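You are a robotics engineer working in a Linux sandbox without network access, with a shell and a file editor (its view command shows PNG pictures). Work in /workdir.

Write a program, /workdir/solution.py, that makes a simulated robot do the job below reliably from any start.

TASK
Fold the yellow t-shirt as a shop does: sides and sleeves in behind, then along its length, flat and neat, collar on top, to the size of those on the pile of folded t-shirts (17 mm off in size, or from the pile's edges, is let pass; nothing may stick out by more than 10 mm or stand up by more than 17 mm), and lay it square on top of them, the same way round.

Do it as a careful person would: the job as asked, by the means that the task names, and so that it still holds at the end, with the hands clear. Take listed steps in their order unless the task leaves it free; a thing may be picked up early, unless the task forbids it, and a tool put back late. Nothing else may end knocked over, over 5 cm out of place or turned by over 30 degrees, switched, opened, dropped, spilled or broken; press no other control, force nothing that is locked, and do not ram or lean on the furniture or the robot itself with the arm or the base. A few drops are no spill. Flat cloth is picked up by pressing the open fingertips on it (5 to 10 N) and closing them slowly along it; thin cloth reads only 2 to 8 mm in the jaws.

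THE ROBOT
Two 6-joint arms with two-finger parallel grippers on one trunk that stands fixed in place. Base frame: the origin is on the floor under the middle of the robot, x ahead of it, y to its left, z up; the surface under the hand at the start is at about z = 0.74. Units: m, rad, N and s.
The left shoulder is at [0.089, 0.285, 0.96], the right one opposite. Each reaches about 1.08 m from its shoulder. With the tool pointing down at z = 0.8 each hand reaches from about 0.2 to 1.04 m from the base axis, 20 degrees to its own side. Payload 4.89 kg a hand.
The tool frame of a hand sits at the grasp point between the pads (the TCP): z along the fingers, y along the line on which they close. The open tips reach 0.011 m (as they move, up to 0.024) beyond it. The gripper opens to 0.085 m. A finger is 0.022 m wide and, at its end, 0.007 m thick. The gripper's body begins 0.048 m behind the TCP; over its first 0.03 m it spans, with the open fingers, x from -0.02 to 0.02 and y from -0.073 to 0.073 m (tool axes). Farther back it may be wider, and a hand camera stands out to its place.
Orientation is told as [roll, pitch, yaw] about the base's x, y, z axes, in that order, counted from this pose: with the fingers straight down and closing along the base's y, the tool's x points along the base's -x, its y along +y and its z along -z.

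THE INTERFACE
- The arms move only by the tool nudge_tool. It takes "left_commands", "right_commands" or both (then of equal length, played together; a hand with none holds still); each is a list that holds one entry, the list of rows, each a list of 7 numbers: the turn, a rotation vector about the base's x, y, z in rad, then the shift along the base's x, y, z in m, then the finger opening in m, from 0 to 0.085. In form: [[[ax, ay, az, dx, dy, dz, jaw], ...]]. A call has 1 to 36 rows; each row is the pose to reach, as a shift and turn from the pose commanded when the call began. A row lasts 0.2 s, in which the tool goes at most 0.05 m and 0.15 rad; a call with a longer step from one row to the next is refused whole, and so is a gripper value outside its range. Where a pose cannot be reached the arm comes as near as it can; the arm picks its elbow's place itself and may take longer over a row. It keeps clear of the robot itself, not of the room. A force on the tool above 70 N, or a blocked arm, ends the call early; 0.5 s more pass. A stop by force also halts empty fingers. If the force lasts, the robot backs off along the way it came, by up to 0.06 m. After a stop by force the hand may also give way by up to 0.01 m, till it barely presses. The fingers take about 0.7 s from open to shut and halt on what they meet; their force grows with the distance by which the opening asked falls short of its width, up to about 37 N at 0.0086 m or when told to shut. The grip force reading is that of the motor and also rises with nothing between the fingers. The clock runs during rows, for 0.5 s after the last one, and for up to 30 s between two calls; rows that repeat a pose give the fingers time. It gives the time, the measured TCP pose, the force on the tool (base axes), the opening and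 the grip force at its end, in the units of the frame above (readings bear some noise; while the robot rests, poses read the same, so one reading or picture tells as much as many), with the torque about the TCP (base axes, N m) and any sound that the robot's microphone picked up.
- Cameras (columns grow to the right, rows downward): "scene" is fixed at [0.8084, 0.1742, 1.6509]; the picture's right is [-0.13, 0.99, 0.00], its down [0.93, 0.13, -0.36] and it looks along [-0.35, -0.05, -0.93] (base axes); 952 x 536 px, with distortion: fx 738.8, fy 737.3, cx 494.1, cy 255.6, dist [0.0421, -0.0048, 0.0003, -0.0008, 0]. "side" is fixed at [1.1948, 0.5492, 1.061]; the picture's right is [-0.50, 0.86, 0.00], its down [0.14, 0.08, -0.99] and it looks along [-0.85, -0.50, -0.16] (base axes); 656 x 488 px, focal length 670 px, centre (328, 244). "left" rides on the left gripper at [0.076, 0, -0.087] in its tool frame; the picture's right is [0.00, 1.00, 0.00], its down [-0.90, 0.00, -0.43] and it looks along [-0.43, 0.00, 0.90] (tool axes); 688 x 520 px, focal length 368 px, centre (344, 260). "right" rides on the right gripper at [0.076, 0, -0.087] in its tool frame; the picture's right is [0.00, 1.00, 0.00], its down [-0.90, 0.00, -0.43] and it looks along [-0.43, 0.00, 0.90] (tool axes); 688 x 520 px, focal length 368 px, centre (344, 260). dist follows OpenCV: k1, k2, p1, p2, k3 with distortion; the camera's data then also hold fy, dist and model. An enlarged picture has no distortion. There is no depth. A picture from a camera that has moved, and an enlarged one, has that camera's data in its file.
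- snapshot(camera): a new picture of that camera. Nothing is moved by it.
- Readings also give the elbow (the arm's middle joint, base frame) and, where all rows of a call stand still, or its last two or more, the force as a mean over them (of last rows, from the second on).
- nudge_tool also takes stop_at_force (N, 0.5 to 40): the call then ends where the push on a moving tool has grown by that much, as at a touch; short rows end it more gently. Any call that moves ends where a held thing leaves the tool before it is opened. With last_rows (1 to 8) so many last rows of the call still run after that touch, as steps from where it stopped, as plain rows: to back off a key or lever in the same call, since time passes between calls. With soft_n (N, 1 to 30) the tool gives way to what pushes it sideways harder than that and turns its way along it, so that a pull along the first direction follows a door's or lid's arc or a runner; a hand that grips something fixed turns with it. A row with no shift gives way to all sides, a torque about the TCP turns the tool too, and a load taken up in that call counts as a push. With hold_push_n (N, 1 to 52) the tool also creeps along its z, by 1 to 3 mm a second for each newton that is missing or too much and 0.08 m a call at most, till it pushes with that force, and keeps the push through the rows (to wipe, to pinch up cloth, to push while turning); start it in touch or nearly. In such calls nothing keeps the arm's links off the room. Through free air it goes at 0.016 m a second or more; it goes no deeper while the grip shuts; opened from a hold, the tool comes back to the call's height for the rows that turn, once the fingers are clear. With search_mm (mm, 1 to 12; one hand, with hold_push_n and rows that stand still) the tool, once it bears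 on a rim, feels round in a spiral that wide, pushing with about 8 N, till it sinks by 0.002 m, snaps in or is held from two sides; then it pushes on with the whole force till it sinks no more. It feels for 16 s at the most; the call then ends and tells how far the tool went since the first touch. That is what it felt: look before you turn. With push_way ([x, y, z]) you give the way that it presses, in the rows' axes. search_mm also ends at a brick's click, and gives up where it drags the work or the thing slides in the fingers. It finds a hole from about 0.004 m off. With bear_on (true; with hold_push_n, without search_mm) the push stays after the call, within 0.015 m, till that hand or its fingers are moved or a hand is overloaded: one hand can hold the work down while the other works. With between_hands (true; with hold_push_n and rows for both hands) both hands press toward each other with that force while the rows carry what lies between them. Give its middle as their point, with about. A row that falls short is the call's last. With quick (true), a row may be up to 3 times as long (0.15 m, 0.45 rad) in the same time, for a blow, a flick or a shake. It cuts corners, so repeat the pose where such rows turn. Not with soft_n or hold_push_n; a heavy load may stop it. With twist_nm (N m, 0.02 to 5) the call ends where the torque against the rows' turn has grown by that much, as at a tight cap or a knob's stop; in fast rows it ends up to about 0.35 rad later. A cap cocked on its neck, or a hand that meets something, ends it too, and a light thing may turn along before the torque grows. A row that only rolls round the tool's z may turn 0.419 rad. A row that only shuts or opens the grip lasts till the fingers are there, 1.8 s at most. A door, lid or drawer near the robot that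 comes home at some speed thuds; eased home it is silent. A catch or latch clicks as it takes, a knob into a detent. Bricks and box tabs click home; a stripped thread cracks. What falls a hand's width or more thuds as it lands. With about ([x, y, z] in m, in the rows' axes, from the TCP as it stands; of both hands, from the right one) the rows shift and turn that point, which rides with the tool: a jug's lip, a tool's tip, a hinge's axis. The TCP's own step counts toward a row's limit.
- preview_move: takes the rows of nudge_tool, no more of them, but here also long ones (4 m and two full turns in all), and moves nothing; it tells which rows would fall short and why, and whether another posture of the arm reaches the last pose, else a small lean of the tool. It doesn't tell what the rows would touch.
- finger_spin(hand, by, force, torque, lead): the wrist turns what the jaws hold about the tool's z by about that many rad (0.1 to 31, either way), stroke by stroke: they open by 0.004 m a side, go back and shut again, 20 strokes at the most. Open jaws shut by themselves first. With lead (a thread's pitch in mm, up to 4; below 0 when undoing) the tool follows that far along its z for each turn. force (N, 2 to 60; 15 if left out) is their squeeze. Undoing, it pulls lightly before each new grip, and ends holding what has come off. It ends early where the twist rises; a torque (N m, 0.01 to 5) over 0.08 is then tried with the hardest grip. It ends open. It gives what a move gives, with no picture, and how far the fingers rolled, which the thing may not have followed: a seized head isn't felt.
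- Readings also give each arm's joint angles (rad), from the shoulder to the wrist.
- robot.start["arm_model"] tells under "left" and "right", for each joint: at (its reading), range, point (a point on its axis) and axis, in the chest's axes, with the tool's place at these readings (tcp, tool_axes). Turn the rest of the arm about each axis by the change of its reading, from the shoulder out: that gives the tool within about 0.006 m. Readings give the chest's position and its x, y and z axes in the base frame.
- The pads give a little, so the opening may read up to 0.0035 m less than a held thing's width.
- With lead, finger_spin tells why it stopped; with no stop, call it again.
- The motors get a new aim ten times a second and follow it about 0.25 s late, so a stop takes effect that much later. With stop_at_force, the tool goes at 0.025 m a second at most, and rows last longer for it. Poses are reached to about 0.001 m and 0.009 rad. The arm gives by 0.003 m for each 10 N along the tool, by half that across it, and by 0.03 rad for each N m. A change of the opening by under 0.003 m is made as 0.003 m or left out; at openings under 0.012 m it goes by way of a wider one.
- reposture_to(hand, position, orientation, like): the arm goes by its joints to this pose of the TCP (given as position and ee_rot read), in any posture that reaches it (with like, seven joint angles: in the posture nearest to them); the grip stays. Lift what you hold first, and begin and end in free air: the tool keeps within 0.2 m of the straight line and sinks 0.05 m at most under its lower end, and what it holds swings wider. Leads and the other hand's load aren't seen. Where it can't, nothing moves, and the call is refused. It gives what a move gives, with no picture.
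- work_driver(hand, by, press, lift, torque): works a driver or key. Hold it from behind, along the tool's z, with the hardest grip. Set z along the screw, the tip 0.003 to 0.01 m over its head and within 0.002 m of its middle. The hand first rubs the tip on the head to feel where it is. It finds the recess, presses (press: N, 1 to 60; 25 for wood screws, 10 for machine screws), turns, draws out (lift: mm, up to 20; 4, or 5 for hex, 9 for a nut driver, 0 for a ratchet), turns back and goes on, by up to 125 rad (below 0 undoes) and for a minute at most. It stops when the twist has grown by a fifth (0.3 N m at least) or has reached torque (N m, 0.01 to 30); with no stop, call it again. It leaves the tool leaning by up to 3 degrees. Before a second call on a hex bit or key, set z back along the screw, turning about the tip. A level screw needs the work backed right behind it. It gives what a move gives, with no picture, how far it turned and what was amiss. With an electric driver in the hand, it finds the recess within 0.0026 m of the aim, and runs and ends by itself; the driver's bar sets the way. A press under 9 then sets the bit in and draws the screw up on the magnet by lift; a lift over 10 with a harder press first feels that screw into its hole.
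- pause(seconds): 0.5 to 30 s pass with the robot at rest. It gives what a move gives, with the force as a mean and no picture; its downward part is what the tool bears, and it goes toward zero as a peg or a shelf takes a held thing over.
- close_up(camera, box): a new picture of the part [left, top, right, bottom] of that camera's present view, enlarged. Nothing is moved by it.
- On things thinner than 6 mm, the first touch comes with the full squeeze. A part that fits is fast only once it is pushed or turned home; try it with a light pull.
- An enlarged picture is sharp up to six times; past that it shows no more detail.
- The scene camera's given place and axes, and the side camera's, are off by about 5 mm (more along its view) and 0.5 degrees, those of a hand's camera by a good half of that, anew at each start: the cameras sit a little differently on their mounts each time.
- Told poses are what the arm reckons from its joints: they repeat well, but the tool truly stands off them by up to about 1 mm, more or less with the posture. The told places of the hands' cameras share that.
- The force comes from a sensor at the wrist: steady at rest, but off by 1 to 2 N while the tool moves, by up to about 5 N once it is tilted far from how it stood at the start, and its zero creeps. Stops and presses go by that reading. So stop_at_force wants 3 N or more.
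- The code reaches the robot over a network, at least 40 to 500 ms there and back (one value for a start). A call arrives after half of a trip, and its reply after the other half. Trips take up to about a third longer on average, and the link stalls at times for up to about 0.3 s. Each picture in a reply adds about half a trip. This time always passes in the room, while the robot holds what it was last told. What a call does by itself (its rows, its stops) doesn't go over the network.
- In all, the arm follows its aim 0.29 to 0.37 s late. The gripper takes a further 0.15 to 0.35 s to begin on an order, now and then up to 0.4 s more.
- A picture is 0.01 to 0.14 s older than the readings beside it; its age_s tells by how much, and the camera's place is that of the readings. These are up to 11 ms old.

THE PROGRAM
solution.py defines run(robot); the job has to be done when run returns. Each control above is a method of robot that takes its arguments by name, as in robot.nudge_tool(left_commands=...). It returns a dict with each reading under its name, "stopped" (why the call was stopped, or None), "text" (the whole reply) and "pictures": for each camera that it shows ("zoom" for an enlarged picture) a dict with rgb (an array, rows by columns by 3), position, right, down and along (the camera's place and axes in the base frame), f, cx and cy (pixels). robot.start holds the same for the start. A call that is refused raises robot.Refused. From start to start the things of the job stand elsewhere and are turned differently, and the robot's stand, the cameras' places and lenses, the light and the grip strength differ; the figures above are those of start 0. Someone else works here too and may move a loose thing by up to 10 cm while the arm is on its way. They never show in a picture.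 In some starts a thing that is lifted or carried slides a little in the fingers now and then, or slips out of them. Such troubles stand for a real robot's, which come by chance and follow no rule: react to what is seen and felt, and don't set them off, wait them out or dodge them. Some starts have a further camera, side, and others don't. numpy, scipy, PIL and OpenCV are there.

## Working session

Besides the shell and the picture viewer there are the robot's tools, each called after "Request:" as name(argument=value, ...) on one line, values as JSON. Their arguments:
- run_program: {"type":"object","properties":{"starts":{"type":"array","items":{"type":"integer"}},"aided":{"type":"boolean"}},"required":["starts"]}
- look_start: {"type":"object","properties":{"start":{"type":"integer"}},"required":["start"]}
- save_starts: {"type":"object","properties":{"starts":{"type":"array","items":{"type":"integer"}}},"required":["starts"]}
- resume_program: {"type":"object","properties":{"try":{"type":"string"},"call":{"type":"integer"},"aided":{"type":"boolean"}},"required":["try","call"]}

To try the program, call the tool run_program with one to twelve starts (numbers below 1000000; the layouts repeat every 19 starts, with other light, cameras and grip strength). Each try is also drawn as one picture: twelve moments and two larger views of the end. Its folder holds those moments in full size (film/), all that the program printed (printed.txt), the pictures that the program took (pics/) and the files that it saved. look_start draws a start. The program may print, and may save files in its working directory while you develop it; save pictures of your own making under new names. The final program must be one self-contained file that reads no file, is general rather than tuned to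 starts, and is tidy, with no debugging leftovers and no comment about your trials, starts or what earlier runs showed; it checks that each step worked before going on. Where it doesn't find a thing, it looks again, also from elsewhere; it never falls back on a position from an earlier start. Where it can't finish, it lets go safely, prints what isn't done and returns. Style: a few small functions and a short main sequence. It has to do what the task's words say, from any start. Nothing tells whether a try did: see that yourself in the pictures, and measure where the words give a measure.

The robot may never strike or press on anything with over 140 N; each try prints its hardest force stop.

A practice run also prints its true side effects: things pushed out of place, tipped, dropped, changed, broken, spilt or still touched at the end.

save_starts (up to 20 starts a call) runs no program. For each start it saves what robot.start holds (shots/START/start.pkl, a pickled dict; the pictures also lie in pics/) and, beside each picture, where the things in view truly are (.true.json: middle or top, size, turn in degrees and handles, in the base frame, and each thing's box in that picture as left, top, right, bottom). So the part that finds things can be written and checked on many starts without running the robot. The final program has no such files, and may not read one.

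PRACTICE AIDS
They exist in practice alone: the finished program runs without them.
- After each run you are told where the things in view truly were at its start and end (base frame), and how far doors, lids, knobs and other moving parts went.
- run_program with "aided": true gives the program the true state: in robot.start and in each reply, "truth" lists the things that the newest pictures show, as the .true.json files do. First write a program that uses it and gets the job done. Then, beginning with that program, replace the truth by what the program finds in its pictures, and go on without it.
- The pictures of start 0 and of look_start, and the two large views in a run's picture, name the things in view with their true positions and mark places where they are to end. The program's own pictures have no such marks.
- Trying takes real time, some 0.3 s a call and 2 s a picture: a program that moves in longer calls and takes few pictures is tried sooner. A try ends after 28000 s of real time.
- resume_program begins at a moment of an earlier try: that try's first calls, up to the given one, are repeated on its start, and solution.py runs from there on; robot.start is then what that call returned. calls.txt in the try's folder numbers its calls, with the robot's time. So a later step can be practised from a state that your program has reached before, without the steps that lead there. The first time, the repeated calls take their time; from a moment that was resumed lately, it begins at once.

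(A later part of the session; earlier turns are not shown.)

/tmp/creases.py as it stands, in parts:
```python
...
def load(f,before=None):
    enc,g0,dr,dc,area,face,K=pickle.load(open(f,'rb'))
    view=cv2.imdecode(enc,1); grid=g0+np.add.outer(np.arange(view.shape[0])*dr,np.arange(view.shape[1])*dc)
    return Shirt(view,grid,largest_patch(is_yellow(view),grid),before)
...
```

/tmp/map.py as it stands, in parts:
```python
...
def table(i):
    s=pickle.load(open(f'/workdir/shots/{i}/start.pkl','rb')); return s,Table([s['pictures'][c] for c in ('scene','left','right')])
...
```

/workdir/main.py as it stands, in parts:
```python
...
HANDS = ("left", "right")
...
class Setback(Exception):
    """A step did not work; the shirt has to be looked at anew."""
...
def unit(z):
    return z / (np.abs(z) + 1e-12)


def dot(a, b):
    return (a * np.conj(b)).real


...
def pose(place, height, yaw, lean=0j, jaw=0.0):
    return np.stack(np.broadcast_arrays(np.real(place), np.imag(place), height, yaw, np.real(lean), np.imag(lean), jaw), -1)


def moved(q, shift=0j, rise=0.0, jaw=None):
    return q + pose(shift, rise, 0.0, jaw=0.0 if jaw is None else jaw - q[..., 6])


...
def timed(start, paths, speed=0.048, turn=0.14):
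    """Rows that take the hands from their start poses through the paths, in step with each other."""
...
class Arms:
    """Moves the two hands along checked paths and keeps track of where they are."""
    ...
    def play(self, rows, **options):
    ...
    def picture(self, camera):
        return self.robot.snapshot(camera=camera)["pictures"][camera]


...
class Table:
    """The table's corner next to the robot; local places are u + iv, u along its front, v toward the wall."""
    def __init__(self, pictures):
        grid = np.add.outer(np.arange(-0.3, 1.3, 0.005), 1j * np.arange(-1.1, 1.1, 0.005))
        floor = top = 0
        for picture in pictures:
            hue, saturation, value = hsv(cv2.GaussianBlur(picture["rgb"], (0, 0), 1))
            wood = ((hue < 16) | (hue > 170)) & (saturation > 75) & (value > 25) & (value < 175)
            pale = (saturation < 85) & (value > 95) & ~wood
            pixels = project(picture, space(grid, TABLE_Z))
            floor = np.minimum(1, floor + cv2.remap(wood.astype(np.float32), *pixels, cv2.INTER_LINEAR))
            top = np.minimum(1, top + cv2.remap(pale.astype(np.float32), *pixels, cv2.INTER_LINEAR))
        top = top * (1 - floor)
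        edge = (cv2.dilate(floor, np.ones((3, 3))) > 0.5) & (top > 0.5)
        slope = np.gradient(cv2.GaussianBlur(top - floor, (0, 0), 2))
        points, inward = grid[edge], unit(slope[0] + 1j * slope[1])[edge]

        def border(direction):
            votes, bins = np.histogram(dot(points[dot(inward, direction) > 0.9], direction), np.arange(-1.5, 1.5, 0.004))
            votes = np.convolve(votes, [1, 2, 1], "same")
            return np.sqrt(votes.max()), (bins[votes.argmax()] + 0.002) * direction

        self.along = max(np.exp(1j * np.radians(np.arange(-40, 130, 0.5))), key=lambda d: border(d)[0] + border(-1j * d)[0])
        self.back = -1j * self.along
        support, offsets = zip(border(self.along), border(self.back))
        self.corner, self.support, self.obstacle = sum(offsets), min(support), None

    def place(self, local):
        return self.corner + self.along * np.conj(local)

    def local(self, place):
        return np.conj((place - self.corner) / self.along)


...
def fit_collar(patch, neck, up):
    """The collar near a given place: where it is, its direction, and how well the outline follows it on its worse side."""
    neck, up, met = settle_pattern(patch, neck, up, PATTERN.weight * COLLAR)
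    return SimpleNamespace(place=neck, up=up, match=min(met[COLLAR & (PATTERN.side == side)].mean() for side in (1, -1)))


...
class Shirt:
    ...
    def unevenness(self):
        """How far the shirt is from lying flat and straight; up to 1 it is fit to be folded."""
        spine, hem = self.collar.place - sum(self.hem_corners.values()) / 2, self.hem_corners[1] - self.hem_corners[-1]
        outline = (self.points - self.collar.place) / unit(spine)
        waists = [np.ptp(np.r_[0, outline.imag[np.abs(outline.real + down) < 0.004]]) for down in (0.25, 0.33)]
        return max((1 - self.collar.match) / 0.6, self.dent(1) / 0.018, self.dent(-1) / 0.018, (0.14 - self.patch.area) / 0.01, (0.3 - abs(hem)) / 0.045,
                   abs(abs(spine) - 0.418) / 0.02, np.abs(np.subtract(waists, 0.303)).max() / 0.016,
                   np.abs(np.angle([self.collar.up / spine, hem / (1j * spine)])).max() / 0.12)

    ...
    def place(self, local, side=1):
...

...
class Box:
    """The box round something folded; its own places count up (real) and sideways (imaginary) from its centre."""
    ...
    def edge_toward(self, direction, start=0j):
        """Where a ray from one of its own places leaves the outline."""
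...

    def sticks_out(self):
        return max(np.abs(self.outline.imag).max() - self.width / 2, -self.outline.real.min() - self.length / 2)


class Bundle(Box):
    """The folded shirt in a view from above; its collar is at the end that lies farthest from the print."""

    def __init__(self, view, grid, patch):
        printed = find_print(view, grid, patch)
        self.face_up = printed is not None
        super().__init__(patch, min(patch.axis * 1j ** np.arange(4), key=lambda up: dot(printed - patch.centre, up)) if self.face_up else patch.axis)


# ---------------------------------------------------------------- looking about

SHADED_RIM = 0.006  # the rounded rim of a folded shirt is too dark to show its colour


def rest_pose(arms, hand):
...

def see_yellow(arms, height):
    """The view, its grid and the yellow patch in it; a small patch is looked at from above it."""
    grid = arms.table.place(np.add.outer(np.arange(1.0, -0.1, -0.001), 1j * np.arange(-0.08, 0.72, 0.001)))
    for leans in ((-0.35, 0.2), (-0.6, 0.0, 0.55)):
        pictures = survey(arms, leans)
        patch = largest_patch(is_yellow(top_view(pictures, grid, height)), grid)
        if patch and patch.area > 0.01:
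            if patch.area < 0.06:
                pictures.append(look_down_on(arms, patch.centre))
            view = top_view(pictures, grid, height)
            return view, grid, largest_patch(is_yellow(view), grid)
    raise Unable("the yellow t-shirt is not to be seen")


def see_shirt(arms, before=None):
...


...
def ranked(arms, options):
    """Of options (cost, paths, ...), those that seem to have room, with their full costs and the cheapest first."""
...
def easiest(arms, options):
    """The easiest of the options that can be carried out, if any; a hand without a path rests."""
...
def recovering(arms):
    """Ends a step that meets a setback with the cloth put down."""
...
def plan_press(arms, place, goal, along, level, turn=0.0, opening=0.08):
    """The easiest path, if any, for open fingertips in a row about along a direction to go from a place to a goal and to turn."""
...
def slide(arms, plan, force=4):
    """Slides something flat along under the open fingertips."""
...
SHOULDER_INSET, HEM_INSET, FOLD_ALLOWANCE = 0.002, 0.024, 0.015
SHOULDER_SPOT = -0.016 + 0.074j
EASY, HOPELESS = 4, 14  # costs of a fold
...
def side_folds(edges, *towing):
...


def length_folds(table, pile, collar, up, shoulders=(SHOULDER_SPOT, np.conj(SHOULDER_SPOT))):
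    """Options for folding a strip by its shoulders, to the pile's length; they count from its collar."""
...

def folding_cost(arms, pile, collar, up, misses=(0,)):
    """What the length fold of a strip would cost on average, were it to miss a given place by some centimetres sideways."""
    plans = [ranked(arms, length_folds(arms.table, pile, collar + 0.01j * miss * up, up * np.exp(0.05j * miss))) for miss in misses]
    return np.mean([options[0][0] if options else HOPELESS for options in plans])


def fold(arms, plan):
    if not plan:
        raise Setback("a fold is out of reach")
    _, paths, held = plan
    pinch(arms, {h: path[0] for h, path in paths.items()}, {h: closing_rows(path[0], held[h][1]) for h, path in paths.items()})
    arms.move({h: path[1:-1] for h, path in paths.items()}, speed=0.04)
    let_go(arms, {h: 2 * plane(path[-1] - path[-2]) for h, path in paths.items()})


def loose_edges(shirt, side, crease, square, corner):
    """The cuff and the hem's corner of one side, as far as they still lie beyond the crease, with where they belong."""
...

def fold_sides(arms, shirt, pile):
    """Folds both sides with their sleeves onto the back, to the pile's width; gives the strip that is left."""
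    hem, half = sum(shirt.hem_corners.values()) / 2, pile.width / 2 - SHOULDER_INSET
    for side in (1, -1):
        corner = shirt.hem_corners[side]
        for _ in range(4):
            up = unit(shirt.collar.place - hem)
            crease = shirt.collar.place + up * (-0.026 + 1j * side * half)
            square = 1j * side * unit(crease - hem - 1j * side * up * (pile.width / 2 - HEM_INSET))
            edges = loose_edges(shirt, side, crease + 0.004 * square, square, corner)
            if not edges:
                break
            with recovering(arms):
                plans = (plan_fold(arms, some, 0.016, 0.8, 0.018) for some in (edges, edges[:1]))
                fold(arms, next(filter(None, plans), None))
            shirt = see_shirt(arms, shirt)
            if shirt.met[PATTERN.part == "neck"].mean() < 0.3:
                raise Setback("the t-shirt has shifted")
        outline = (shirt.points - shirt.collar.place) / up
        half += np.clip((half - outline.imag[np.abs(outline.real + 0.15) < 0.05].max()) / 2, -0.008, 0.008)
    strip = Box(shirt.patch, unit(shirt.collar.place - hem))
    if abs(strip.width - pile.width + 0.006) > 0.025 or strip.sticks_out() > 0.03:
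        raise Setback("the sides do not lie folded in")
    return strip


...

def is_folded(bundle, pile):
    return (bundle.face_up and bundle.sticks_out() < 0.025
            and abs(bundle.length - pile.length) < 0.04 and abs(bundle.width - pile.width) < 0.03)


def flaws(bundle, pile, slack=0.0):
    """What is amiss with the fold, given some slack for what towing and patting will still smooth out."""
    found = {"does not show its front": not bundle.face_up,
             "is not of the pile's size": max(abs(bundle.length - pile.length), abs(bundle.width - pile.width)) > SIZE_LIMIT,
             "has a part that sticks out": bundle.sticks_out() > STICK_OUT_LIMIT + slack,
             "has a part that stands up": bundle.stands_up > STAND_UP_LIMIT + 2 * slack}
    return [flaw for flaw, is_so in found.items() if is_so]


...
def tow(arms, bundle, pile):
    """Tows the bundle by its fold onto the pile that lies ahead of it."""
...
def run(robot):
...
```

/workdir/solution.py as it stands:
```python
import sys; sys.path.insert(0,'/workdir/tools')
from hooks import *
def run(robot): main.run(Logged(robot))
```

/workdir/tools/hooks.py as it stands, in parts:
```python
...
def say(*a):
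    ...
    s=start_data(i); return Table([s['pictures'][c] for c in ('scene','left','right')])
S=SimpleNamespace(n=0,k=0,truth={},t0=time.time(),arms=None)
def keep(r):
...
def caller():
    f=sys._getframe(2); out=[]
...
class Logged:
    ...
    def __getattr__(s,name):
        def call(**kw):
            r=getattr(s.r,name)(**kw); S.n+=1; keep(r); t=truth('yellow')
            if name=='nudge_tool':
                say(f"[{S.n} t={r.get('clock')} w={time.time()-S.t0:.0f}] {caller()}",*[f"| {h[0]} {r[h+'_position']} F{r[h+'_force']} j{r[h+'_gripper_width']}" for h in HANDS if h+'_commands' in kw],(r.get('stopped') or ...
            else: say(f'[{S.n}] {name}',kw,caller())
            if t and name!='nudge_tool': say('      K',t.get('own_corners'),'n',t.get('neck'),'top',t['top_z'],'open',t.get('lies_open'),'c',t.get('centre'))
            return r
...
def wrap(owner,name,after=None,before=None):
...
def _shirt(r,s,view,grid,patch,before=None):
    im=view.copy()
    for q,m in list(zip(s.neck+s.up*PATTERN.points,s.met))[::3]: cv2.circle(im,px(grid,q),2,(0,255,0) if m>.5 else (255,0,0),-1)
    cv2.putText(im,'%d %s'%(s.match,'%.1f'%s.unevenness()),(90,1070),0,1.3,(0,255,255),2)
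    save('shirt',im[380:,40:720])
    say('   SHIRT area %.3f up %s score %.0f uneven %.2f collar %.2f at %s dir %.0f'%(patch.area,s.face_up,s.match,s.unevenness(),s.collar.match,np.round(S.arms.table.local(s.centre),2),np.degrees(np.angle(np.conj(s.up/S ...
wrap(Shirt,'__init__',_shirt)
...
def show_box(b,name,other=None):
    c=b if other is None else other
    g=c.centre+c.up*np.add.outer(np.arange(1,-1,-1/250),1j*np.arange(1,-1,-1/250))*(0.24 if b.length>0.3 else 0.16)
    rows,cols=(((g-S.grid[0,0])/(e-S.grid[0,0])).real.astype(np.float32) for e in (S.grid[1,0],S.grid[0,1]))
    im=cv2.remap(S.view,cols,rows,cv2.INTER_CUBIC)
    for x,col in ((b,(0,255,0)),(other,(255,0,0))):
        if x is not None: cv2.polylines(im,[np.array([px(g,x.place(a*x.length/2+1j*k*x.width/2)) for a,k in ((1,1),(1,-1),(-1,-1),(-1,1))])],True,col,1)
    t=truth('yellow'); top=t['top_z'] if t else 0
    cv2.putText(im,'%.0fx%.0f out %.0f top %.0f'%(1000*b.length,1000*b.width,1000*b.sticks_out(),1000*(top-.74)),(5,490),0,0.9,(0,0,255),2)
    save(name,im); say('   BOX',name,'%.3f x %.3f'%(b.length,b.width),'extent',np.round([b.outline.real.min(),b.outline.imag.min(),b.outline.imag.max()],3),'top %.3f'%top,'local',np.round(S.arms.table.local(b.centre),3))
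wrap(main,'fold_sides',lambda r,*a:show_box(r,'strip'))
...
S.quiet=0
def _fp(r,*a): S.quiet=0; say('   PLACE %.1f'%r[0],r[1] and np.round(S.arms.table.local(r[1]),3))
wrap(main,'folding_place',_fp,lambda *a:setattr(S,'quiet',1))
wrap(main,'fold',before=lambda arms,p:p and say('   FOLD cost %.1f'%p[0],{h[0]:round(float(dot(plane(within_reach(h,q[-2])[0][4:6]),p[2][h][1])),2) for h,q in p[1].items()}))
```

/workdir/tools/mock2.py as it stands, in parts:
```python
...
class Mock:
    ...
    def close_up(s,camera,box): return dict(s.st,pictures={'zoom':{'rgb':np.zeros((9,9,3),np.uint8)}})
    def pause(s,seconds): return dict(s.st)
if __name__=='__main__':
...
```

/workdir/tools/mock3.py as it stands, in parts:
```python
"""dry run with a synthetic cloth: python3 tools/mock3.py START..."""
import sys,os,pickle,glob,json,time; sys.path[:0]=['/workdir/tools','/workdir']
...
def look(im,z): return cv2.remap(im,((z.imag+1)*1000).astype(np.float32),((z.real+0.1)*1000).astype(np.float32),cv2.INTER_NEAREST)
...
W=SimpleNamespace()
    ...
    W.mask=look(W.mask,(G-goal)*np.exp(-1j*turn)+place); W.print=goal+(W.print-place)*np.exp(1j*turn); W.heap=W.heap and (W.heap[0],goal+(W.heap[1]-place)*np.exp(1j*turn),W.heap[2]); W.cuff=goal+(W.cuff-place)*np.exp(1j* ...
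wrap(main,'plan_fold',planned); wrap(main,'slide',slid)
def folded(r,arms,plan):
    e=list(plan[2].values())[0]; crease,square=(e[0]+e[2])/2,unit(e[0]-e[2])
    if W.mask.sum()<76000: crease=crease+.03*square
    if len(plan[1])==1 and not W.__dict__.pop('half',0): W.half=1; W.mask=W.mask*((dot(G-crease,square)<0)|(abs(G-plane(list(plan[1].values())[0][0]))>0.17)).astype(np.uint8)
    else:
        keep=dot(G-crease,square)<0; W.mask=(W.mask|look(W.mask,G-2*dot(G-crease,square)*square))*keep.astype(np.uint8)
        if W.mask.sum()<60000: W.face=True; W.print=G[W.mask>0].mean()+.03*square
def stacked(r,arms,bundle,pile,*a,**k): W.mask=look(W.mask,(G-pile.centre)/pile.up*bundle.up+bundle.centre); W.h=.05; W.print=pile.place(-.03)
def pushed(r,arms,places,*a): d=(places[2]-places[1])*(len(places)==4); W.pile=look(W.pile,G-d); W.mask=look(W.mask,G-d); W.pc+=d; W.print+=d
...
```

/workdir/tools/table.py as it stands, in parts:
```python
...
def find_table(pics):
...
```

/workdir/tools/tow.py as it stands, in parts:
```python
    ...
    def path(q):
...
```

```bash
cd /workdir; sed -n '415,428p' runs/045_start65/log.txt | grep -v "^\[\|  K " | cut -c1-140; python3 - <<'E'
s=open('main.py').read()
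def rep(a,b,n=1):
    global s
    assert s.count(a)==n,(s.count(a),a)
    s=s.replace(a,b)
def between(a,b,new):
    global s
    i=s.index(a); j=s.index(b,i); s=s[:i]+new+s[j:]
between('def folding_cost(','def fold(arms','''def folding_cost(arms, pile, collar, up, misses=(0j,)):
    """What the length fold of a strip would cost on average, were its collar to miss a place by small amounts."""
    plans = [ranked(arms, length_folds(arms.table, pile, collar + miss * up, up * np.exp(5j * miss.imag))) for miss in misses]
    return np.mean([options[0][0] if options else HOPELESS for options in plans])


def better_shifts(arms, pile, collar, up, shifts):
    """Of shifts (cost, spin, offset) of the shirt, those that make its length easier to fold, the best first."""
    def cost(shift, misses=(0j,)):
        return shift[0] + folding_cost(arms, pile, shift[1] * collar + shift[2], shift[1] * up, misses)

    staying = folding_cost(arms, pile, collar, up) if easiest(arms, length_folds(arms.table, pile, collar, up)) else HOPELESS + 1.5
    if staying <= EASY:
        return []
    rated = [(cost(shift, 0.01 * np.array([0, 1, -1, 1j, -1j])), *shift[1:]) for shift in sorted(shifts, key=cost)[:14]]
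    return [shift[1:] for shift in sorted(rated, key=lambda shift: shift[0]) if shift[0] < staying - 1.5]


''')
between('def fold_sides(','def is_folded(','''def plan_side_fold(arms, shirt, pile, edges, side, may_tow):
    """A plan, if any, to fold a side in, and the spin and offset by which it first tows the shirt to a better place."""
    middle, shifts = shirt.collar.place - 0.2 * shirt.up, []
    for distance, slant, twist in product(np.arange(0.03, 0.22, 0.02), (-0.2, 0, 0.3, 0.6), (0, 0.8, -0.8, 1.6, -1.6)):
        spin = np.exp(1j * twist * distance)
        offset = middle + 1j * side * distance * shirt.up * np.exp(1j * side * slant) - spin * middle
        if may_tow and pile.distance(spin * shirt.points + offset).min() > 0.015:
            shifts.append((3 * distance + 0.3 * abs(twist), spin, offset))
    for spin, offset in better_shifts(arms, pile, shirt.collar.place, shirt.up, shifts) if shifts else []:
        plan = easiest(arms, side_folds(edges, spin, offset))
        if plan:
            return plan, spin, offset
    return easiest(arms, side_folds(edges)) or easiest(arms, side_folds(edges[:1])), 1, 0j


def fold_side(arms, shirt, pile, side, half, hem, first):
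    """Folds a side with its sleeve onto the back, half a width from the spine; gives the shirt and its hem's middle."""
    corner = shirt.hem_corners[side]
    for attempt in range(4):
        up = unit(shirt.collar.place - hem)
        crease = shirt.collar.place + up * (-0.026 + 1j * side * half)
        square = 1j * side * unit(crease - hem - 1j * side * up * (pile.width / 2 - HEM_INSET))
        edges = loose_edges(shirt, side, crease + 0.004 * square, square, corner)
        if not edges:
            break
        plan, spin, offset = plan_side_fold(arms, shirt, pile, edges, side, first and not attempt and len(edges) == 2)
        with recovering(arms):
            fold(arms, plan)
            shirt.neck, shirt.up = spin * shirt.neck + offset, spin * shirt.up
        far_corner, shirt = shirt.hem_corners[-side], see_shirt(arms, shirt)
        if shirt.collar.match < 0.2:
            raise Setback("the t-shirt has shifted")
        if first:
            hem, corner = (shirt.hem_corners[-side] + spin * (z - far_corner) for z in (hem, corner))
    return shirt, hem


def fold_sides(arms, shirt, pile):
    """Folds both sides in to the pile's width, first the one at the table's front; gives the strip that is left."""
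    side, half = -np.sign(dot(1j * shirt.up, arms.table.back)), pile.width / 2 - SHOULDER_INSET
    shirt, hem = fold_side(arms, shirt, pile, side, half, sum(shirt.hem_corners.values()) / 2, True)
    outline = (shirt.points - shirt.collar.place) / unit(shirt.collar.place - hem)
    half += np.clip((half - (side * outline.imag)[np.abs(outline.real + 0.15) < 0.05].max()) / 2, -0.008, 0.008)
    shirt, hem = fold_side(arms, shirt, pile, -side, half, hem, False)
    strip = Box(shirt.patch, unit(shirt.collar.place - hem))
    if abs(strip.width - pile.width + 0.004) > 0.02 or strip.sticks_out() > 0.025:
        raise Setback("the sides do not lie folded in")
    return strip


def fold_or_move(arms, strip, pile, choosy):
    """Folds the strip's collar end over its hem, to the pile's length, or else slides it to where that goes better."""
    collar = fit_collar(strip.patch, strip.place(strip.length / 2), strip.up).place
    shoulders = [(strip.edge_toward(1, 1j * side * SHOULDER_SPOT.imag) - collar) / strip.up for side in (1, -1)]
    plan = easiest(arms, length_folds(arms.table, pile, collar, strip.up, shoulders))
    if not plan or choosy and plan[0] > 2 * EASY:
        offsets = arms.table.place(np.add.outer(np.arange(0.2, 0.43, 0.02), 1j * np.arange(0.09, 0.37, 0.03))).ravel() - strip.centre
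        shifts = [(10 * abs(offset), 1, offset) for offset in offsets if pile.distance(strip.patch.points + offset).min() > 0.02]
        for _, offset in better_shifts(arms, pile, collar, strip.up, shifts)[:1]:
            return slide(arms, plan_press(arms, strip.centre, strip.centre + offset + 0.017 * unit(offset), strip.up, 0.0))
    return fold(arms, plan)


''')
rep('''    def sticks_out(self):
        return max(np.abs(self.outline.imag).max() - self.width / 2, -self.outline.real.min() - self.length / 2)
''','''    def sticks_out(self):
        """How far anything stands out from the run of the sides or of the lower end."""
        steps = []
        for way, half in ((1j, self.length / 2), (-1j, self.length / 2), (-1, self.width / 2)):
            seen = self.outline / way
            edge = seen.real[(seen.real > 0) & (np.abs(seen.imag) < 0.75 * half)]
            steps.append(seen.real.max() - np.percentile(np.r_[edge, 0], 35))
        return max(steps)
''')
rep(''' if self.face_up else patch.axis)
''',''' if self.face_up else patch.axis)

    def shows_collar(self):
        """Whether the upper end of the outline has the collar's two tips, about level, and the notch between them."""
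        left, notch, right = (self.length / 2 - np.where(np.abs(self.outline.imag - across) < reach, self.outline.real, -1).max()
                              for across, reach in ((0.055, 0.03), (0, 0.005), (-0.055, 0.03)))
        return max(left, right) < 0.022 and 0.004 < notch < 0.04
''')
rep('''    found = {"does not show its front": not bundle.face_up,''','''    found = {"does not show its front and collar": not (bundle.face_up and bundle.shows_collar()),''')
rep("np.abs(np.subtract(waists, 0.303)).max() / 0.016,","np.abs(np.subtract(waists, 0.303)).max() / 0.022,")
# table
rep('''def see_yellow(''','''def find_table(arms, pictures):
    """Looks back toward the robot till both edges of the table's corner are plain to see."""
    for _ in range(2):
        if arms.table.support < 8:
            back = moved(arms.aim["right"]) + pose(0j, 0.0, 0.0, -0.35 + 0j)
            arms.play(timed(arms.aim, {"right": [back]}))
            pictures.append(arms.picture("right"))
            arms.table = Table(pictures)


def see_yellow(''')
open('main.py','w').write(s)
E
grep -n "def run" -A10 main.py; python3 - <<'E'
import sys,pickle,glob; sys.path[:0]=['/workdir']
import numpy as np
from main import *
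for st in (5,6,7,8,9,18,0,1,2):
    s=pickle.load(open(f'/workdir/shots/{st}/start.pkl','rb')); print(st,s['left_position'],s['right_position'])
E
```

```text
   SHIRT area 0.108 up False score 159 uneven 3.70 collar 0.55 at (0.28+0.3j) dir 6
   PRINT Setback: the t-shirt has shifted
1511:def run(robot):
1512-    arms = Arms(robot, Table([robot.start["pictures"][camera] for camera in ("scene", *HANDS)]))
1513-    try:
1514-        do_job(arms)
1515-    except Unable as reason:
1516-        print("Not done:", reason)
1517-    with recovering(arms):
1518-        travel(arms, {})
5 [0.5568, -0.0619, 1.0512] [0.352, -0.4849, 1.0399]
6 [0.5554, 0.0766, 1.0218] [0.4968, -0.3445, 1.0607]
7 [0.5584, 0.0494, 1.0534] [0.4947, -0.4953, 1.0612]
8 [0.5596, -0.0402, 1.051] [0.4146, -0.5326, 1.0972]
9 [0.5546, -0.0797, 1.0648] [0.3662, -0.4937, 1.0462]
18 [0.4681, -0.0721, 1.0506] [0.4145, -0.5361, 1.1001]
0 [0.622, 0.4032, 1.05] [0.5459, -0.1284, 1.0736]
1 [0.6208, 0.3202, 1.0733] [0.5749, -0.2113, 1.0125]
2 [0.5305, 0.3652, 1.0974] [0.6358, -0.1759, 1.0062]
```

```bash
cd /workdir; python3 - <<'E'
s=open('main.py').read()
def rep(a,b,n=1):
    global s
    assert s.count(a)==n,(s.count(a),a)
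    s=s.replace(a,b)
def between(a,b,new):
    global s
    i=s.index(a); j=s.index(b,i); s=s[:i]+new+s[j:]
between('def find_table(','def see_yellow(','''def look_back(arms):
    """A picture of the table's near end, for which the right hand swings its fingers toward the robot."""
    arms.play(timed(arms.aim, {"right": [arms.aim["right"] + pose(-0.09 + 0j, 0.016, 0.0, -0.35 + 0j)]}))
    return arms.picture("right")


''')
rep('''    arms = Arms(robot, Table([robot.start["pictures"][camera] for camera in ("scene", *HANDS)]))
''','''    pictures = [robot.start["pictures"][camera] for camera in ("scene", *HANDS)]
    arms = Arms(robot, Table(pictures))
    if not arms.table.is_clear:
        with recovering(arms):
            arms.table = Table([*pictures, look_back(arms)])
''')
rep('self.corner, self.support, self.obstacle = sum(offsets), min(support), None','self.corner, self.support, self.is_clear, self.obstacle = sum(offsets), min(support), min(support) > 8, None')
open('main.py','w').write(s)
s=open('tools/hooks.py').read()
rep('''            r=getattr(s.r,name)(**kw); S.n+=1;''','''            if time.time()-S.t0>S.cap: say('TIME CAP'); raise Capped()
            t1=time.time(); r=getattr(s.r,name)(**kw); S.n+=1;''')
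rep('''            else: say(f'[{S.n}] {name}',kw,caller())''','''            elif name=='preview_move': say(f'[{S.n} w={time.time()-S.t0:.0f}] preview {time.time()-t1:.1f}s',caller(),r['text'][:12]); 'short' in r['text'] and say('   PREVIEW',caller(),re.sub(r'(\\d+, )+','',r['text'])[:130]); return r
            else: say(f'[{S.n}] {name}',kw,caller())''')
rep("S=SimpleNamespace(n=0,k=0,truth={},t0=time.time(),arms=None)","class Capped(Exception): pass\nS=SimpleNamespace(n=0,k=0,truth={},t0=time.time(),arms=None,cap=2300)")
rep('''def _fp(r,*a): S.quiet=0; say('   PLACE %.1f'%r[0],r[1] and np.round(S.arms.table.local(r[1]),3))
wrap(main,'folding_place',_fp,lambda *a:setattr(S,'quiet',1))
''','''def _bs(r,arms,pile,collar,up,shifts):
    t=arms.table; d=lambda c,u:(complex(np.round(t.local(c-.21*u),3)),round(float(np.degrees(np.angle(t.along/u)))),round(float(folding_cost(arms,pile,c,u)),1))
    say('   SHIFTS now',d(collar,up),'of',len(shifts),[d(sp*collar+o,sp*up) for sp,o in r[:3]])
wrap(main,'better_shifts',_bs)
wrap(main,'plan_side_fold',lambda r,arms,shirt,*a:r[2] and say('   TOWFOLD to',np.round(arms.table.local(r[1]*(shirt.collar.place-.21*shirt.up)+r[2]),3),'turn %.0f'%-np.degrees(np.angle(r[1]))))
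wrap(Table,'__init__',lambda r,t,p:say('   TABLE',np.round(t.corner,3),'%.1f support %.1f'%(np.degrees(np.angle(t.along)),t.support)))
def go(robot,cap=2300):
    S.cap=cap
    try: main.run(Logged(robot))
    except Capped: pass
''')
rep("""    im=cv2.remap(S.view,cols,rows,cv2.INTER_CUBIC)
""","""    im=cv2.remap(S.view,cols,rows,cv2.INTER_CUBIC); cv2.imwrite(f'raw{S.k+1:02d}_{name}.jpg',im[...,::-1])
""")
rep("""say('   SHIRT area %.3f up %s score %.0f uneven %.2f collar %.2f at %s dir %.0f'%(patch.area,s.face_up,s.match,s.unevenness(),s.collar.match,np.round(S.arms.table.local(s.centre),2),""","""say('   SHIRT area %.3f up %s score %.0f uneven %.2f collar %.2f at %s dir %.0f'%(patch.area,s.face_up,s.match,s.unevenness(),s.collar.match,np.round(S.arms.table.local(s.collar.place-.21*s.up if s.match>145 else s.centre),3),""")
rep("say('   BOX',name,'%.3f x %.3f'%(b.length,b.width),","say('   BOX',name,'%.3f x %.3f out %.0f'%(b.length,b.width,1000*b.sticks_out()),")
open('tools/hooks.py','w').write(s)
s=open('tools/mock2.py').read()
rep("    def pause(s,","    def preview_move(s,**kw): return dict(s.st,text='every row is in reach')\n    def pause(s,")
open('tools/mock2.py','w').write(s)
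s=open('tools/mock3.py').read()
rep("wrap(main,'plan_fold',planned); wrap","wrap")
rep('''    e=list(plan[2].values())[0]; crease''','''    e=list(plan[2].values())[0]
    if W.tow[1]: sp,o=W.tow; W.mask=look(W.mask,(G-o)/sp); e=(sp*e[0]+o,0,sp*e[2]+o); W.tow=(1,0)
    crease''')
rep("def stacked(","W.tow=(1,0); wrap(main,'plan_side_fold',lambda r,*a:setattr(W,'tow',r[1:]))\ndef stacked(")
open('tools/mock3.py','w').write(s)
open('solution.py','w').write("import sys; sys.path.insert(0,'/workdir/tools')\nfrom hooks import *\ndef run(robot): go(robot)\n")
E
(time python3 tools/mock3.py 8 5 > /tmp/m1.txt 2>&1) 2>&1 | grep real & python3 tools/mock3.py 9 2 > /tmp/m2.txt 2>&1; wait; cat /tmp/m1.txt /tmp/m2.txt | grep -v "PINCH\|RELIEF\|RESULT" | cut -c1-170
```

```text
real	6m34.826s
===== 8 clock 771.3 cpu 215
  1    TABLE (0.286-0.25j) 0.0 support 14.7
  1    PILE (0.98-0.524j) local (0.694+0.274j) yaw 166.8 size 0.233 0.193 h 0.034
  1    SHIRT area 0.035 up False score 98 uneven 13.77 collar 0.53 at (0.372+0.26j) dir 44
  1    SHIRT area 0.035 up False score 98 uneven 13.77 collar 0.55 at (0.372+0.26j) dir 45
  1    PLAN cost 2.89 end (0.44+0.25j) forward 0 grips {'left': ((0.351+0.158j), [-3.52, 0.46, -0.24]), 'right': ((0.326+0.384j), [-0.33, 0.0, 0.05])}
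  1    SHIRT area 0.112 up True score 332 uneven 6.15 collar 1.00 at (0.365+0.243j) dir 143
  1    PLAN cost 13.51 end (0.42+0.27j) forward 5 grips {'left': ((0.152+0.19j), [-1.45, 0.06, -0.11]), 'right': ((0.359+0.461j), [-0.39, 0.02, 0.05])}
  1    SHIRT area 0.140 up False score 410 uneven 0.47 collar 0.96 at (0.296+0.259j) dir 5
  1    SHIFTS now ((0.296+0.259j), 5, 14.0) of 200 [((0.339+0.117j), -9, 1.5), ((0.333+0.136j), -7, 2.1), ((0.307+0.131j), -7, 2.9)]
  1    TOWFOLD to (0.339+0.117j) turn -14
  1    FOLD cost 3.5 {'r': 0.33, 'l': 0.14}
  1    SHIRT area 0.106 up False score 272 uneven 3.36 collar 0.96 at (0.339+0.117j) dir -9
  1    FOLD cost 0.0 {'r': 0.24}
  1    SHIRT area 0.082 up False score 172 uneven 5.89 collar 0.96 at (0.339+0.117j) dir -9
  1    FOLD cost 0.0 {'r': 0.6}
  1    SHIRT area 0.072 up False score 144 uneven 6.79 collar 0.93 at (0.34+0.117j) dir -9
  1    BOX strip 0.420 x 0.175 out 13 extent [-0.211 -0.099  0.098] top 0.813 local (0.338+0.117j)
  1    FOLD cost 2.1 {'l': 0.4, 'r': 0.6}
  1    BOX lined 0.209 x 0.181 out 6 extent [-0.105 -0.095  0.095] top 0.813 local (0.224+0.135j)
  1    BOX bundle 0.210 x 0.184 out 6 extent [-0.106 -0.097  0.097] top 0.813 local (0.224+0.135j)
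  1    PRINT Setback: the fold is not of the pile's size
  1    PILE (0.98-0.524j) local (0.694+0.274j) yaw 166.8 size 0.233 0.193 h 0.034
  1    SHIRT area 0.039 up True score 119 uneven 13.77 collar 0.94 at (0.228+0.134j) dir 172
  1    PLAN cost 1.87 end (0.44+0.25j) forward 15 grips {'left': ((0.312+0.039j), [-0.78, -0.03, -0.04]), 'right': ((0.161+0.236j), [-0.39, 0.03, 0.04])}
  1    SHIRT area 0.111 up True score 326 uneven 5.92 collar 0.96 at (0.37+0.224j) dir 158
  1    PLAN cost 13.15 end (0.42+0.27j) forward 5 grips {'left': ((0.178+0.117j), [-1.71, 0.05, -0.01]), 'right': ((0.307+0.433j), [-0.65, 0.03, 0.04])}
  1    SHIRT area 0.140 up False score 410 uneven 0.47 collar 0.96 at (0.296+0.259j) dir 5
  1    SHIFTS now ((0.296+0.259j), 5, 14.0) of 200 [((0.339+0.117j), -9, 1.5), ((0.333+0.136j), -7, 2.1), ((0.307+0.131j), -7, 2.9)]
  1    TOWFOLD to (0.339+0.117j) turn -14
  1    FOLD cost 3.5 {'r': 0.33, 'l': 0.14}
  1    SHIRT area 0.106 up False score 272 uneven 3.36 collar 0.96 at (0.339+0.117j) dir -9
  1    FOLD cost 0.0 {'r': 0.24}
  1    SHIRT area 0.082 up False score 172 uneven 5.89 collar 0.96 at (0.339+0.117j) dir -9
  1    FOLD cost 0.0 {'r': 0.6}
  1    SHIRT area 0.072 up False score 144 uneven 6.79 collar 0.93 at (0.34+0.117j) dir -9
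  1    BOX strip 0.420 x 0.175 out 13 extent [-0.211 -0.099  0.098] top 0.813 local (0.338+0.117j)
  1    FOLD cost 2.1 {'l': 0.4, 'r': 0.6}
  1    BOX lined 0.209 x 0.181 out 6 extent [-0.105 -0.095  0.095] top 0.813 local (0.224+0.135j)
  1    BOX bundle 0.210 x 0.184 out 6 extent [-0.106 -0.097  0.097] top 0.813 local (0.224+0.135j)
  1    PRINT Setback: the fold is not of the pile's size
  1    PILE (0.98-0.524j) local (0.694+0.274j) yaw 166.8 size 0.233 0.193 h 0.034
  1    SHIRT area 0.039 up True score 119 uneven 13.77 collar 0.94 at (0.228+0.134j) dir 172
  1    PLAN cost 1.87 end (0.44+0.25j) forward 15 grips {'left': ((0.312+0.039j), [-0.78, -0.03, -0.04]), 'right': ((0.161+0.236j), [-0.39, 0.03, 0.04])}
  1    SHIRT area 0.111 up True score 326 uneven 5.92 collar 0.96 at (0.37+0.224j) dir 158
  1    PLAN cost 13.15 end (0.42+0.27j) forward 5 grips {'left': ((0.178+0.117j), [-1.71, 0.05, -0.01]), 'right': ((0.307+0.433j), [-0.65, 0.03, 0.04])}
===== 5 clock 767.5 cpu 179
  1    TABLE (0.226-0.206j) 0.0 support 10.9
  1    PILE (0.916-0.391j) local (0.69+0.185j) yaw 153.8 size 0.232 0.189 h 0.034
  1    SHIRT area 0.036 up False score 99 uneven 13.77 collar 0.59 at (0.413+0.25j) dir 85
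  1    SHIRT area 0.036 up False score 98 uneven 13.77 collar 0.55 at (0.413+0.25j) dir 74
  1    PLAN cost 1.16 end (0.46+0.27j) forward 5 grips {'left': ((0.446+0.151j), [-0.3, 0.36, -0.16]), 'right': ((0.307+0.334j), [-0.95, 0.03, 0.05])}
  1    SHIRT area 0.111 up True score 330 uneven 5.86 collar 1.00 at (0.386+0.256j) dir 148
  1    PLAN cost 14.63 end (0.46+0.29j) forward 10 grips {'left': ((0.178+0.186j), [-1.54, 0.05, 0.0]), 'right': ((0.36+0.474j), [-0.48, 0.02, 0.04])}
  1    SHIRT area 0.140 up False score 404 uneven 0.51 collar 0.96 at (0.337+0.269j) dir 10
  1    SHIFTS now ((0.337+0.269j), 10, 14.0) of 120 [((0.323+0.161j), 5, 4.5), ((0.325+0.18j), 6, 4.5), ((0.325+0.181j), 2, 4.6)]
  1    TOWFOLD to (0.323+0.161j) turn -5
  1    FOLD cost 3.9 {'r': 0.26, 'l': 0.4}
  1    SHIRT area 0.105 up False score 269 uneven 3.48 collar 0.89 at (0.323+0.16j) dir 5
  1    FOLD cost 0.0 {'r': 0.26}
  1    SHIRT area 0.080 up False score 167 uneven 6.09 collar 0.89 at (0.323+0.16j) dir 5
  1    FOLD cost 0.0 {'r': 0.6}
  1    SHIRT area 0.070 up False score 139 uneven 6.98 collar 0.89 at (0.325+0.16j) dir 5
  1    BOX strip 0.420 x 0.170 out 13 extent [-0.211 -0.096  0.096] top 0.813 local (0.323+0.16j)
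  1    FOLD cost 4.5 {'l': 0.4, 'r': 0.0}
  1    BOX lined 0.209 x 0.175 out 6 extent [-0.105 -0.093  0.092] top 0.813 local (0.209+0.151j)
  1    BOX bundle 0.209 x 0.178 out 5 extent [-0.105 -0.094  0.094] top 0.813 local (0.209+0.151j)
  1    PRINT Setback: the fold is not of the pile's size
  1    PILE (0.916-0.391j) local (0.69+0.185j) yaw 153.8 size 0.232 0.189 h 0.034
  1    SHIRT area 0.037 up True score 113 uneven 13.77 collar 0.86 at (0.213+0.151j) dir -176
  1    PLAN cost 1.60 end (0.5+0.25j) forward -5 grips {'left': ((0.139+0.058j), [0.55, 0.04, -0.04]), 'right': ((0.303+0.238j), [0.76, -0.03, 0.04])}
  1    SHIRT area 0.111 up True score 328 uneven 5.95 collar 0.96 at (0.424+0.25j) dir 138
  1    PLAN cost 14.87 end (0.46+0.29j) forward 10 grips {'left': ((0.208+0.216j), [-1.36, 0.06, -0.04]), 'right': ((0.438+0.467j), [-0.3, 0.01, 0.05])}
  1    SHIRT area 0.140 up False score 404 uneven 0.51 collar 0.96 at (0.337+0.269j) dir 10
  1    SHIFTS now ((0.337+0.269j), 10, 14.0) of 120 [((0.323+0.161j), 5, 4.5), ((0.325+0.18j), 6, 4.5), ((0.325+0.181j), 2, 4.6)]
  1    TOWFOLD to (0.323+0.161j) turn -5
  1    FOLD cost 3.9 {'r': 0.26, 'l': 0.4}
  1    SHIRT area 0.105 up False score 269 uneven 3.48 collar 0.89 at (0.323+0.16j) dir 5
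  1    FOLD cost 0.0 {'r': 0.26}
  1    SHIRT area 0.080 up False score 167 uneven 6.09 collar 0.89 at (0.323+0.16j) dir 5
  1    FOLD cost 0.0 {'r': 0.6}
  1    SHIRT area 0.070 up False score 139 uneven 6.98 collar 0.89 at (0.325+0.16j) dir 5
  1    BOX strip 0.420 x 0.170 out 13 extent [-0.211 -0.096  0.096] top 0.813 local (0.323+0.16j)
  1    FOLD cost 4.5 {'l': 0.4, 'r': 0.0}
  1    BOX lined 0.209 x 0.175 out 6 extent [-0.105 -0.093  0.092] top 0.813 local (0.209+0.151j)
  1    BOX bundle 0.209 x 0.178 out 5 extent [-0.105 -0.094  0.094] top 0.813 local (0.209+0.151j)
  1    PRINT Setback: the fold is not of the pile's size
  1    PILE (0.916-0.391j) local (0.69+0.185j) yaw 153.8 size 0.232 0.189 h 0.034
  1    SHIRT area 0.037 up True score 113 uneven 13.77 collar 0.86 at (0.213+0.151j) dir -176
  1    PLAN cost 1.60 end (0.5+0.25j) forward -5 grips {'left': ((0.139+0.058j), [0.55, 0.04, -0.04]), 'right': ((0.303+0.238j), [0.76, -0.03, 0.04])}
  1    SHIRT area 0.111 up True score 328 uneven 5.95 collar 0.96 at (0.424+0.25j) dir 138
  1    PLAN cost 14.87 end (0.46+0.29j) forward 10 grips {'left': ((0.208+0.216j), [-1.36, 0.06, -0.04]), 'right': ((0.438+0.467j), [-0.3, 0.01, 0.05])}
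===== 9 clock 829.5 cpu 253
  1    TABLE (0.234-0.254j) 0.0 support 13.0
  1    PILE (0.932-0.454j) local (0.698+0.2j) yaw -163.8 size 0.230 0.190 h 0.034
  1    SHIRT area 0.035 up False score 99 uneven 13.77 collar 0.55 at (0.369+0.273j) dir 89
  1    SHIRT area 0.035 up False score 100 uneven 13.77 collar 0.56 at (0.369+0.273j) dir 89
  1    SLIDE [0.37+0.27j 0.22+0.22j] 0.0 4 {'right': 'lean 0.00'}
  1    SHIRT area 0.035 up False score 100 uneven 13.77 collar 0.54 at (0.221+0.22j) dir 89
  1    SLIDE [0.22+0.22j 0.22+0.22j] 0.52 4 {'right': 'lean 0.00'}
  1    SHIRT area 0.035 up False score 98 uneven 13.77 collar 0.56 at (0.22+0.22j) dir 58
  1    PLAN cost 3.24 end (0.5+0.25j) forward 5 grips {'left': ((0.337+0.167j), [-1.02, 0.12, -0.29]), 'right': ((0.125+0.262j), [-1.07, 0.05, 0.02])}
  1    SHIRT area 0.111 up True score 326 uneven 5.83 collar 0.96 at (0.426+0.237j) dir 148
  1    PLAN cost 15.15 end (0.46+0.25j) forward 5 grips {'left': ((0.219+0.165j), [-1.54, 0.05, -0.06]), 'right': ((0.4+0.453j), [-0.48, 0.02, 0.04])}
  1    SHIRT area 0.140 up False score 402 uneven 0.50 collar 0.96 at (0.336+0.239j) dir 5
  1    SHIFTS now ((0.336+0.239j), 5, 14.0) of 159 [((0.344+0.151j), -3, 3.1), ((0.344+0.15j), 1, 3.7), ((0.345+0.13j), 0, 3.7)]
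  1    TOWFOLD to (0.344+0.151j) turn -8
  1    FOLD cost 3.5 {'r': 0.29, 'l': 0.14}
  1    SHIRT area 0.106 up False score 273 uneven 3.43 collar 0.92 at (0.344+0.15j) dir -3
  1    FOLD cost 0.0 {'r': 0.25}
  1    SHIRT area 0.081 up False score 170 uneven 6.02 collar 0.92 at (0.344+0.151j) dir -3
  1    FOLD cost 0.0 {'r': 0.6}
  1    SHIRT area 0.070 up False score 139 uneven 6.97 collar 0.92 at (0.345+0.15j) dir -3
  1    BOX strip 0.420 x 0.170 out 13 extent [-0.211 -0.095  0.096] top 0.813 local (0.343+0.15j)
  1    FOLD cost 4.9 {'l': 0.15, 'r': 0.0}
  1    BOX lined 0.206 x 0.175 out 6 extent [-0.104 -0.093  0.093] top 0.813 local (0.232+0.156j)
  1    BOX bundle 0.207 x 0.178 out 6 extent [-0.104 -0.094  0.094] top 0.813 local (0.232+0.156j)
  1    PRINT Setback: the fold is not of the pile's size
  1    PILE (0.933-0.454j) local (0.699+0.2j) yaw -163.7 size 0.231 0.191 h 0.032
  1    SHIRT area 0.037 up True score 100 uneven 13.77 collar 0.77 at (0.235+0.156j) dir 177
  1    PLAN cost 2.07 end (0.48+0.25j) forward 0 grips {'left': ((0.152+0.073j), [0.48, 0.04, -0.03]), 'right': ((0.336+0.23j), [0.9, -0.04, 0.03])}
  1    SHIRT area 0.112 up True score 329 uneven 6.16 collar 0.96 at (0.405+0.243j) dir 143
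  1    PLAN cost 15.30 end (0.46+0.25j) forward 5 grips {'left': ((0.192+0.19j), [-1.45, 0.06, -0.11]), 'right': ((0.399+0.461j), [-0.39, 0.02, 0.05])}
  1    SHIRT area 0.140 up False score 402 uneven 0.50 collar 0.96 at (0.336+0.239j) dir 5
  1    SHIFTS now ((0.336+0.239j), 5, 14.0) of 160 [((0.344+0.151j), -3, 3.5), ((0.345+0.13j), 0, 3.8), ((0.344+0.15j), 1, 4.1)]
  1    TOWFOLD to (0.344+0.151j) turn -8
  1    FOLD cost 3.5 {'r': 0.29, 'l': 0.14}
  1    SHIRT area 0.106 up False score 273 uneven 3.41 collar 0.92 at (0.344+0.15j) dir -3
  1    FOLD cost 0.0 {'r': 0.25}
  1    SHIRT area 0.081 up False score 170 uneven 5.99 collar 0.92 at (0.344+0.151j) dir -3
  1    FOLD cost 0.0 {'r': 0.6}
  1    SHIRT area 0.071 up False score 139 uneven 6.94 collar 0.92 at (0.345+0.15j) dir -3
  1    BOX strip 0.420 x 0.172 out 12 extent [-0.211 -0.095  0.096] top 0.813 local (0.343+0.15j)
  1    FOLD cost 4.8 {'l': 0.15, 'r': 0.0}
  1    BOX lined 0.207 x 0.176 out 5 extent [-0.104 -0.093  0.092] top 0.813 local (0.231+0.157j)
  1    BOX bundle 0.208 x 0.180 out 5 extent [-0.105 -0.094  0.094] top 0.813 local (0.231+0.156j)
  1    PRINT Setback: the fold is not of the pile's size
  1    PILE (0.933-0.454j) local (0.699+0.2j) yaw -163.7 size 0.231 0.191 h 0.032
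  1    SHIRT area 0.038 up True score 107 uneven 13.77 collar 0.84 at (0.234+0.156j) dir 177
cut: write error: Broken pipe
===== 2 clock 853.9 cpu 73
  1    TABLE (0.274-0.017j) 45.0 support 11.9
  1    PILE (0.835+0.323j) local (0.637+0.156j) yaw -119.4 size 0.229 0.188 h 0.034
  2    SHIRT area 0.035 up False score 98 uneven 13.77 collar 0.53 at (0.403+0.205j) dir 75
  1    PLAN cost 0.12 end (0.4+0.29j) forward 15 grips {'left': ((0.444+0.109j), [0.21, -0.0, -0.05]), 'right': ((0.297+0.283j), [-0.19, -0.01, 0.05])}
  1    SHIRT area 0.111 up True score 329 uneven 6.12 collar 0.96 at (0.329+0.264j) dir 158
  1    PLAN cost 8.01 end (0.38+0.27j) forward 15 grips {'left': ((0.138+0.158j), [-0.93, 0.04, 0.03]), 'right': ((0.267+0.473j), [0.13, -0.01, 0.05])}
  1    SHIRT area 0.140 up False score 402 uneven 0.49 collar 0.96 at (0.26+0.238j) dir 15
  1    SHIFTS now ((0.26+0.238j), 15, 1.2) of 147 []
  1    FOLD cost 0.1 {'l': 0.25, 'r': 0.6}
  1    SHIRT area 0.105 up False score 268 uneven 3.48 collar 0.89 at (0.26+0.238j) dir 15
  1    FOLD cost 1.1 {'l': 0.25, 'r': 0.6}
  1    SHIRT area 0.070 up False score 136 uneven 7.00 collar 0.89 at (0.261+0.238j) dir 15
  1    BOX strip 0.420 x 0.170 out 13 extent [-0.21  -0.096  0.096] top 0.813 local (0.259+0.238j)
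  1    FOLD cost 1.3 {'l': 0.6, 'r': 0.6}
  1    BOX lined 0.205 x 0.176 out 6 extent [-0.103 -0.093  0.093] top 0.813 local (0.153+0.209j)
  1    BOX bundle 0.206 x 0.180 out 6 extent [-0.103 -0.095  0.094] top 0.813 local (0.154+0.21j)
  1    PRINT Setback: the fold is not of the pile's size
  1    PILE (0.835+0.323j) local (0.637+0.156j) yaw -119.4 size 0.229 0.188 h 0.034
  1    SHIRT area 0.038 up True score 93 uneven 13.77 collar 0.00 at (0.155+0.21j) dir 129
  1    PLAN cost 0.17 end (0.26+0.39j) forward 70 grips {'left': ((0.269+0.159j), [-0.32, -0.01, -0.05]), 'right': ((0.057+0.275j), [0.04, 0.02, 0.05])}
  1    SHIRT area 0.111 up False score 329 uneven 5.87 collar 1.00 at (0.228+0.322j) dir -73
  1    PLAN cost 6.50 end (0.28+0.39j) forward 70 grips {'left': ((0.431+0.242j), [-0.05, -0.0, -0.05]), 'right': ((0.105+0.141j), [1.01, 0.04, -0.03])}
  1    SHIRT area 0.140 up True score 403 uneven 0.49 collar 0.96 at (0.237+0.273j) dir 70
  1    PLAN cost 6.65 end (0.1+0.29j) forward -180 grips {'left': ((0.444+0.344j), [-1.48, -0.05, -0.0]), 'right': ((0.124+0.46j), [-2.54, -0.03, 0.04])}
  1    SHIRT area 0.140 up False score 404 uneven 0.44 collar 0.96 at (0.224+0.291j) dir -180
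  1    SHIFTS now ((0.224+0.291j), -180, 1.3) of 169 []
  1    FOLD cost 0.4 {'r': 0.25, 'l': 0.51}
  1    SHIRT area 0.105 up False score 271 uneven 3.50 collar 0.93 at (0.224+0.29j) dir 180
  1    FOLD cost 0.2 {'r': 0.25, 'l': 0.68}
  1    SHIRT area 0.070 up False score 138 uneven 7.00 collar 0.93 at (0.223+0.29j) dir 180
  1    BOX strip 0.420 x 0.170 out 13 extent [-0.211 -0.095  0.096] top 0.813 local (0.225+0.29j)
  1    FOLD cost 1.3 {'r': -0.07, 'l': 0.4}
  1    BOX lined 0.206 x 0.175 out 6 extent [-0.103 -0.092  0.092] top 0.813 local (0.334+0.288j)
  1    BOX bundle 0.209 x 0.176 out 5 extent [-0.105 -0.093  0.092] top 0.813 local (0.335+0.288j)
  1    PRINT Setback: the fold is not of the pile's size
  1    PILE (0.835+0.323j) local (0.637+0.156j) yaw -119.4 size 0.229 0.188 h 0.034
  1    SHIRT area 0.037 up True score 94 uneven 13.77 collar 0.72 at (0.333+0.29j) dir -0
  1    PLAN cost 0.47 end (0.38+0.29j) forward 5 grips {'left': ((0.236+0.211j), [1.61, 0.05, 0.0]), 'right': ((0.41+0.377j), [1.13, -0.06, -0.0])}
  1    SHIRT area 0.111 up False score 332 uneven 5.89 collar 1.00 at (0.304+0.29j) dir -138
  1    PLAN cost 4.96 end (0.38+0.27j) forward 15 grips {'left': ((0.317+0.072j), [-2.05, 0.04, -0.02]), 'right': ((0.088+0.325j), [-0.99, 0.04, 0.03])}
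  1    SHIRT area 0.140 up True score 402 uneven 0.49 collar 0.96 at (0.26+0.238j) dir 15
  1    PLAN cost 6.01 end (0.1+0.29j) forward -180 grips {'left': ((0.436+0.109j), [-0.52, -0.02, -0.04]), 'right': ((0.348+0.438j), [-1.58, -0.05, 0.0])}
  1    SHIRT area 0.140 up False score 404 uneven 0.44 collar 0.96 at (0.224+0.291j) dir -180
  1    SHIFTS now ((0.224+0.291j), -180, 1.3) of 169 []
```

```bash
cd /workdir; sed -i 's/crease=crease+.03\*square/crease=crease+.008*square/' tools/mock3.py; cp main.py tools/main_v46.py
```

```text
(no output)
```

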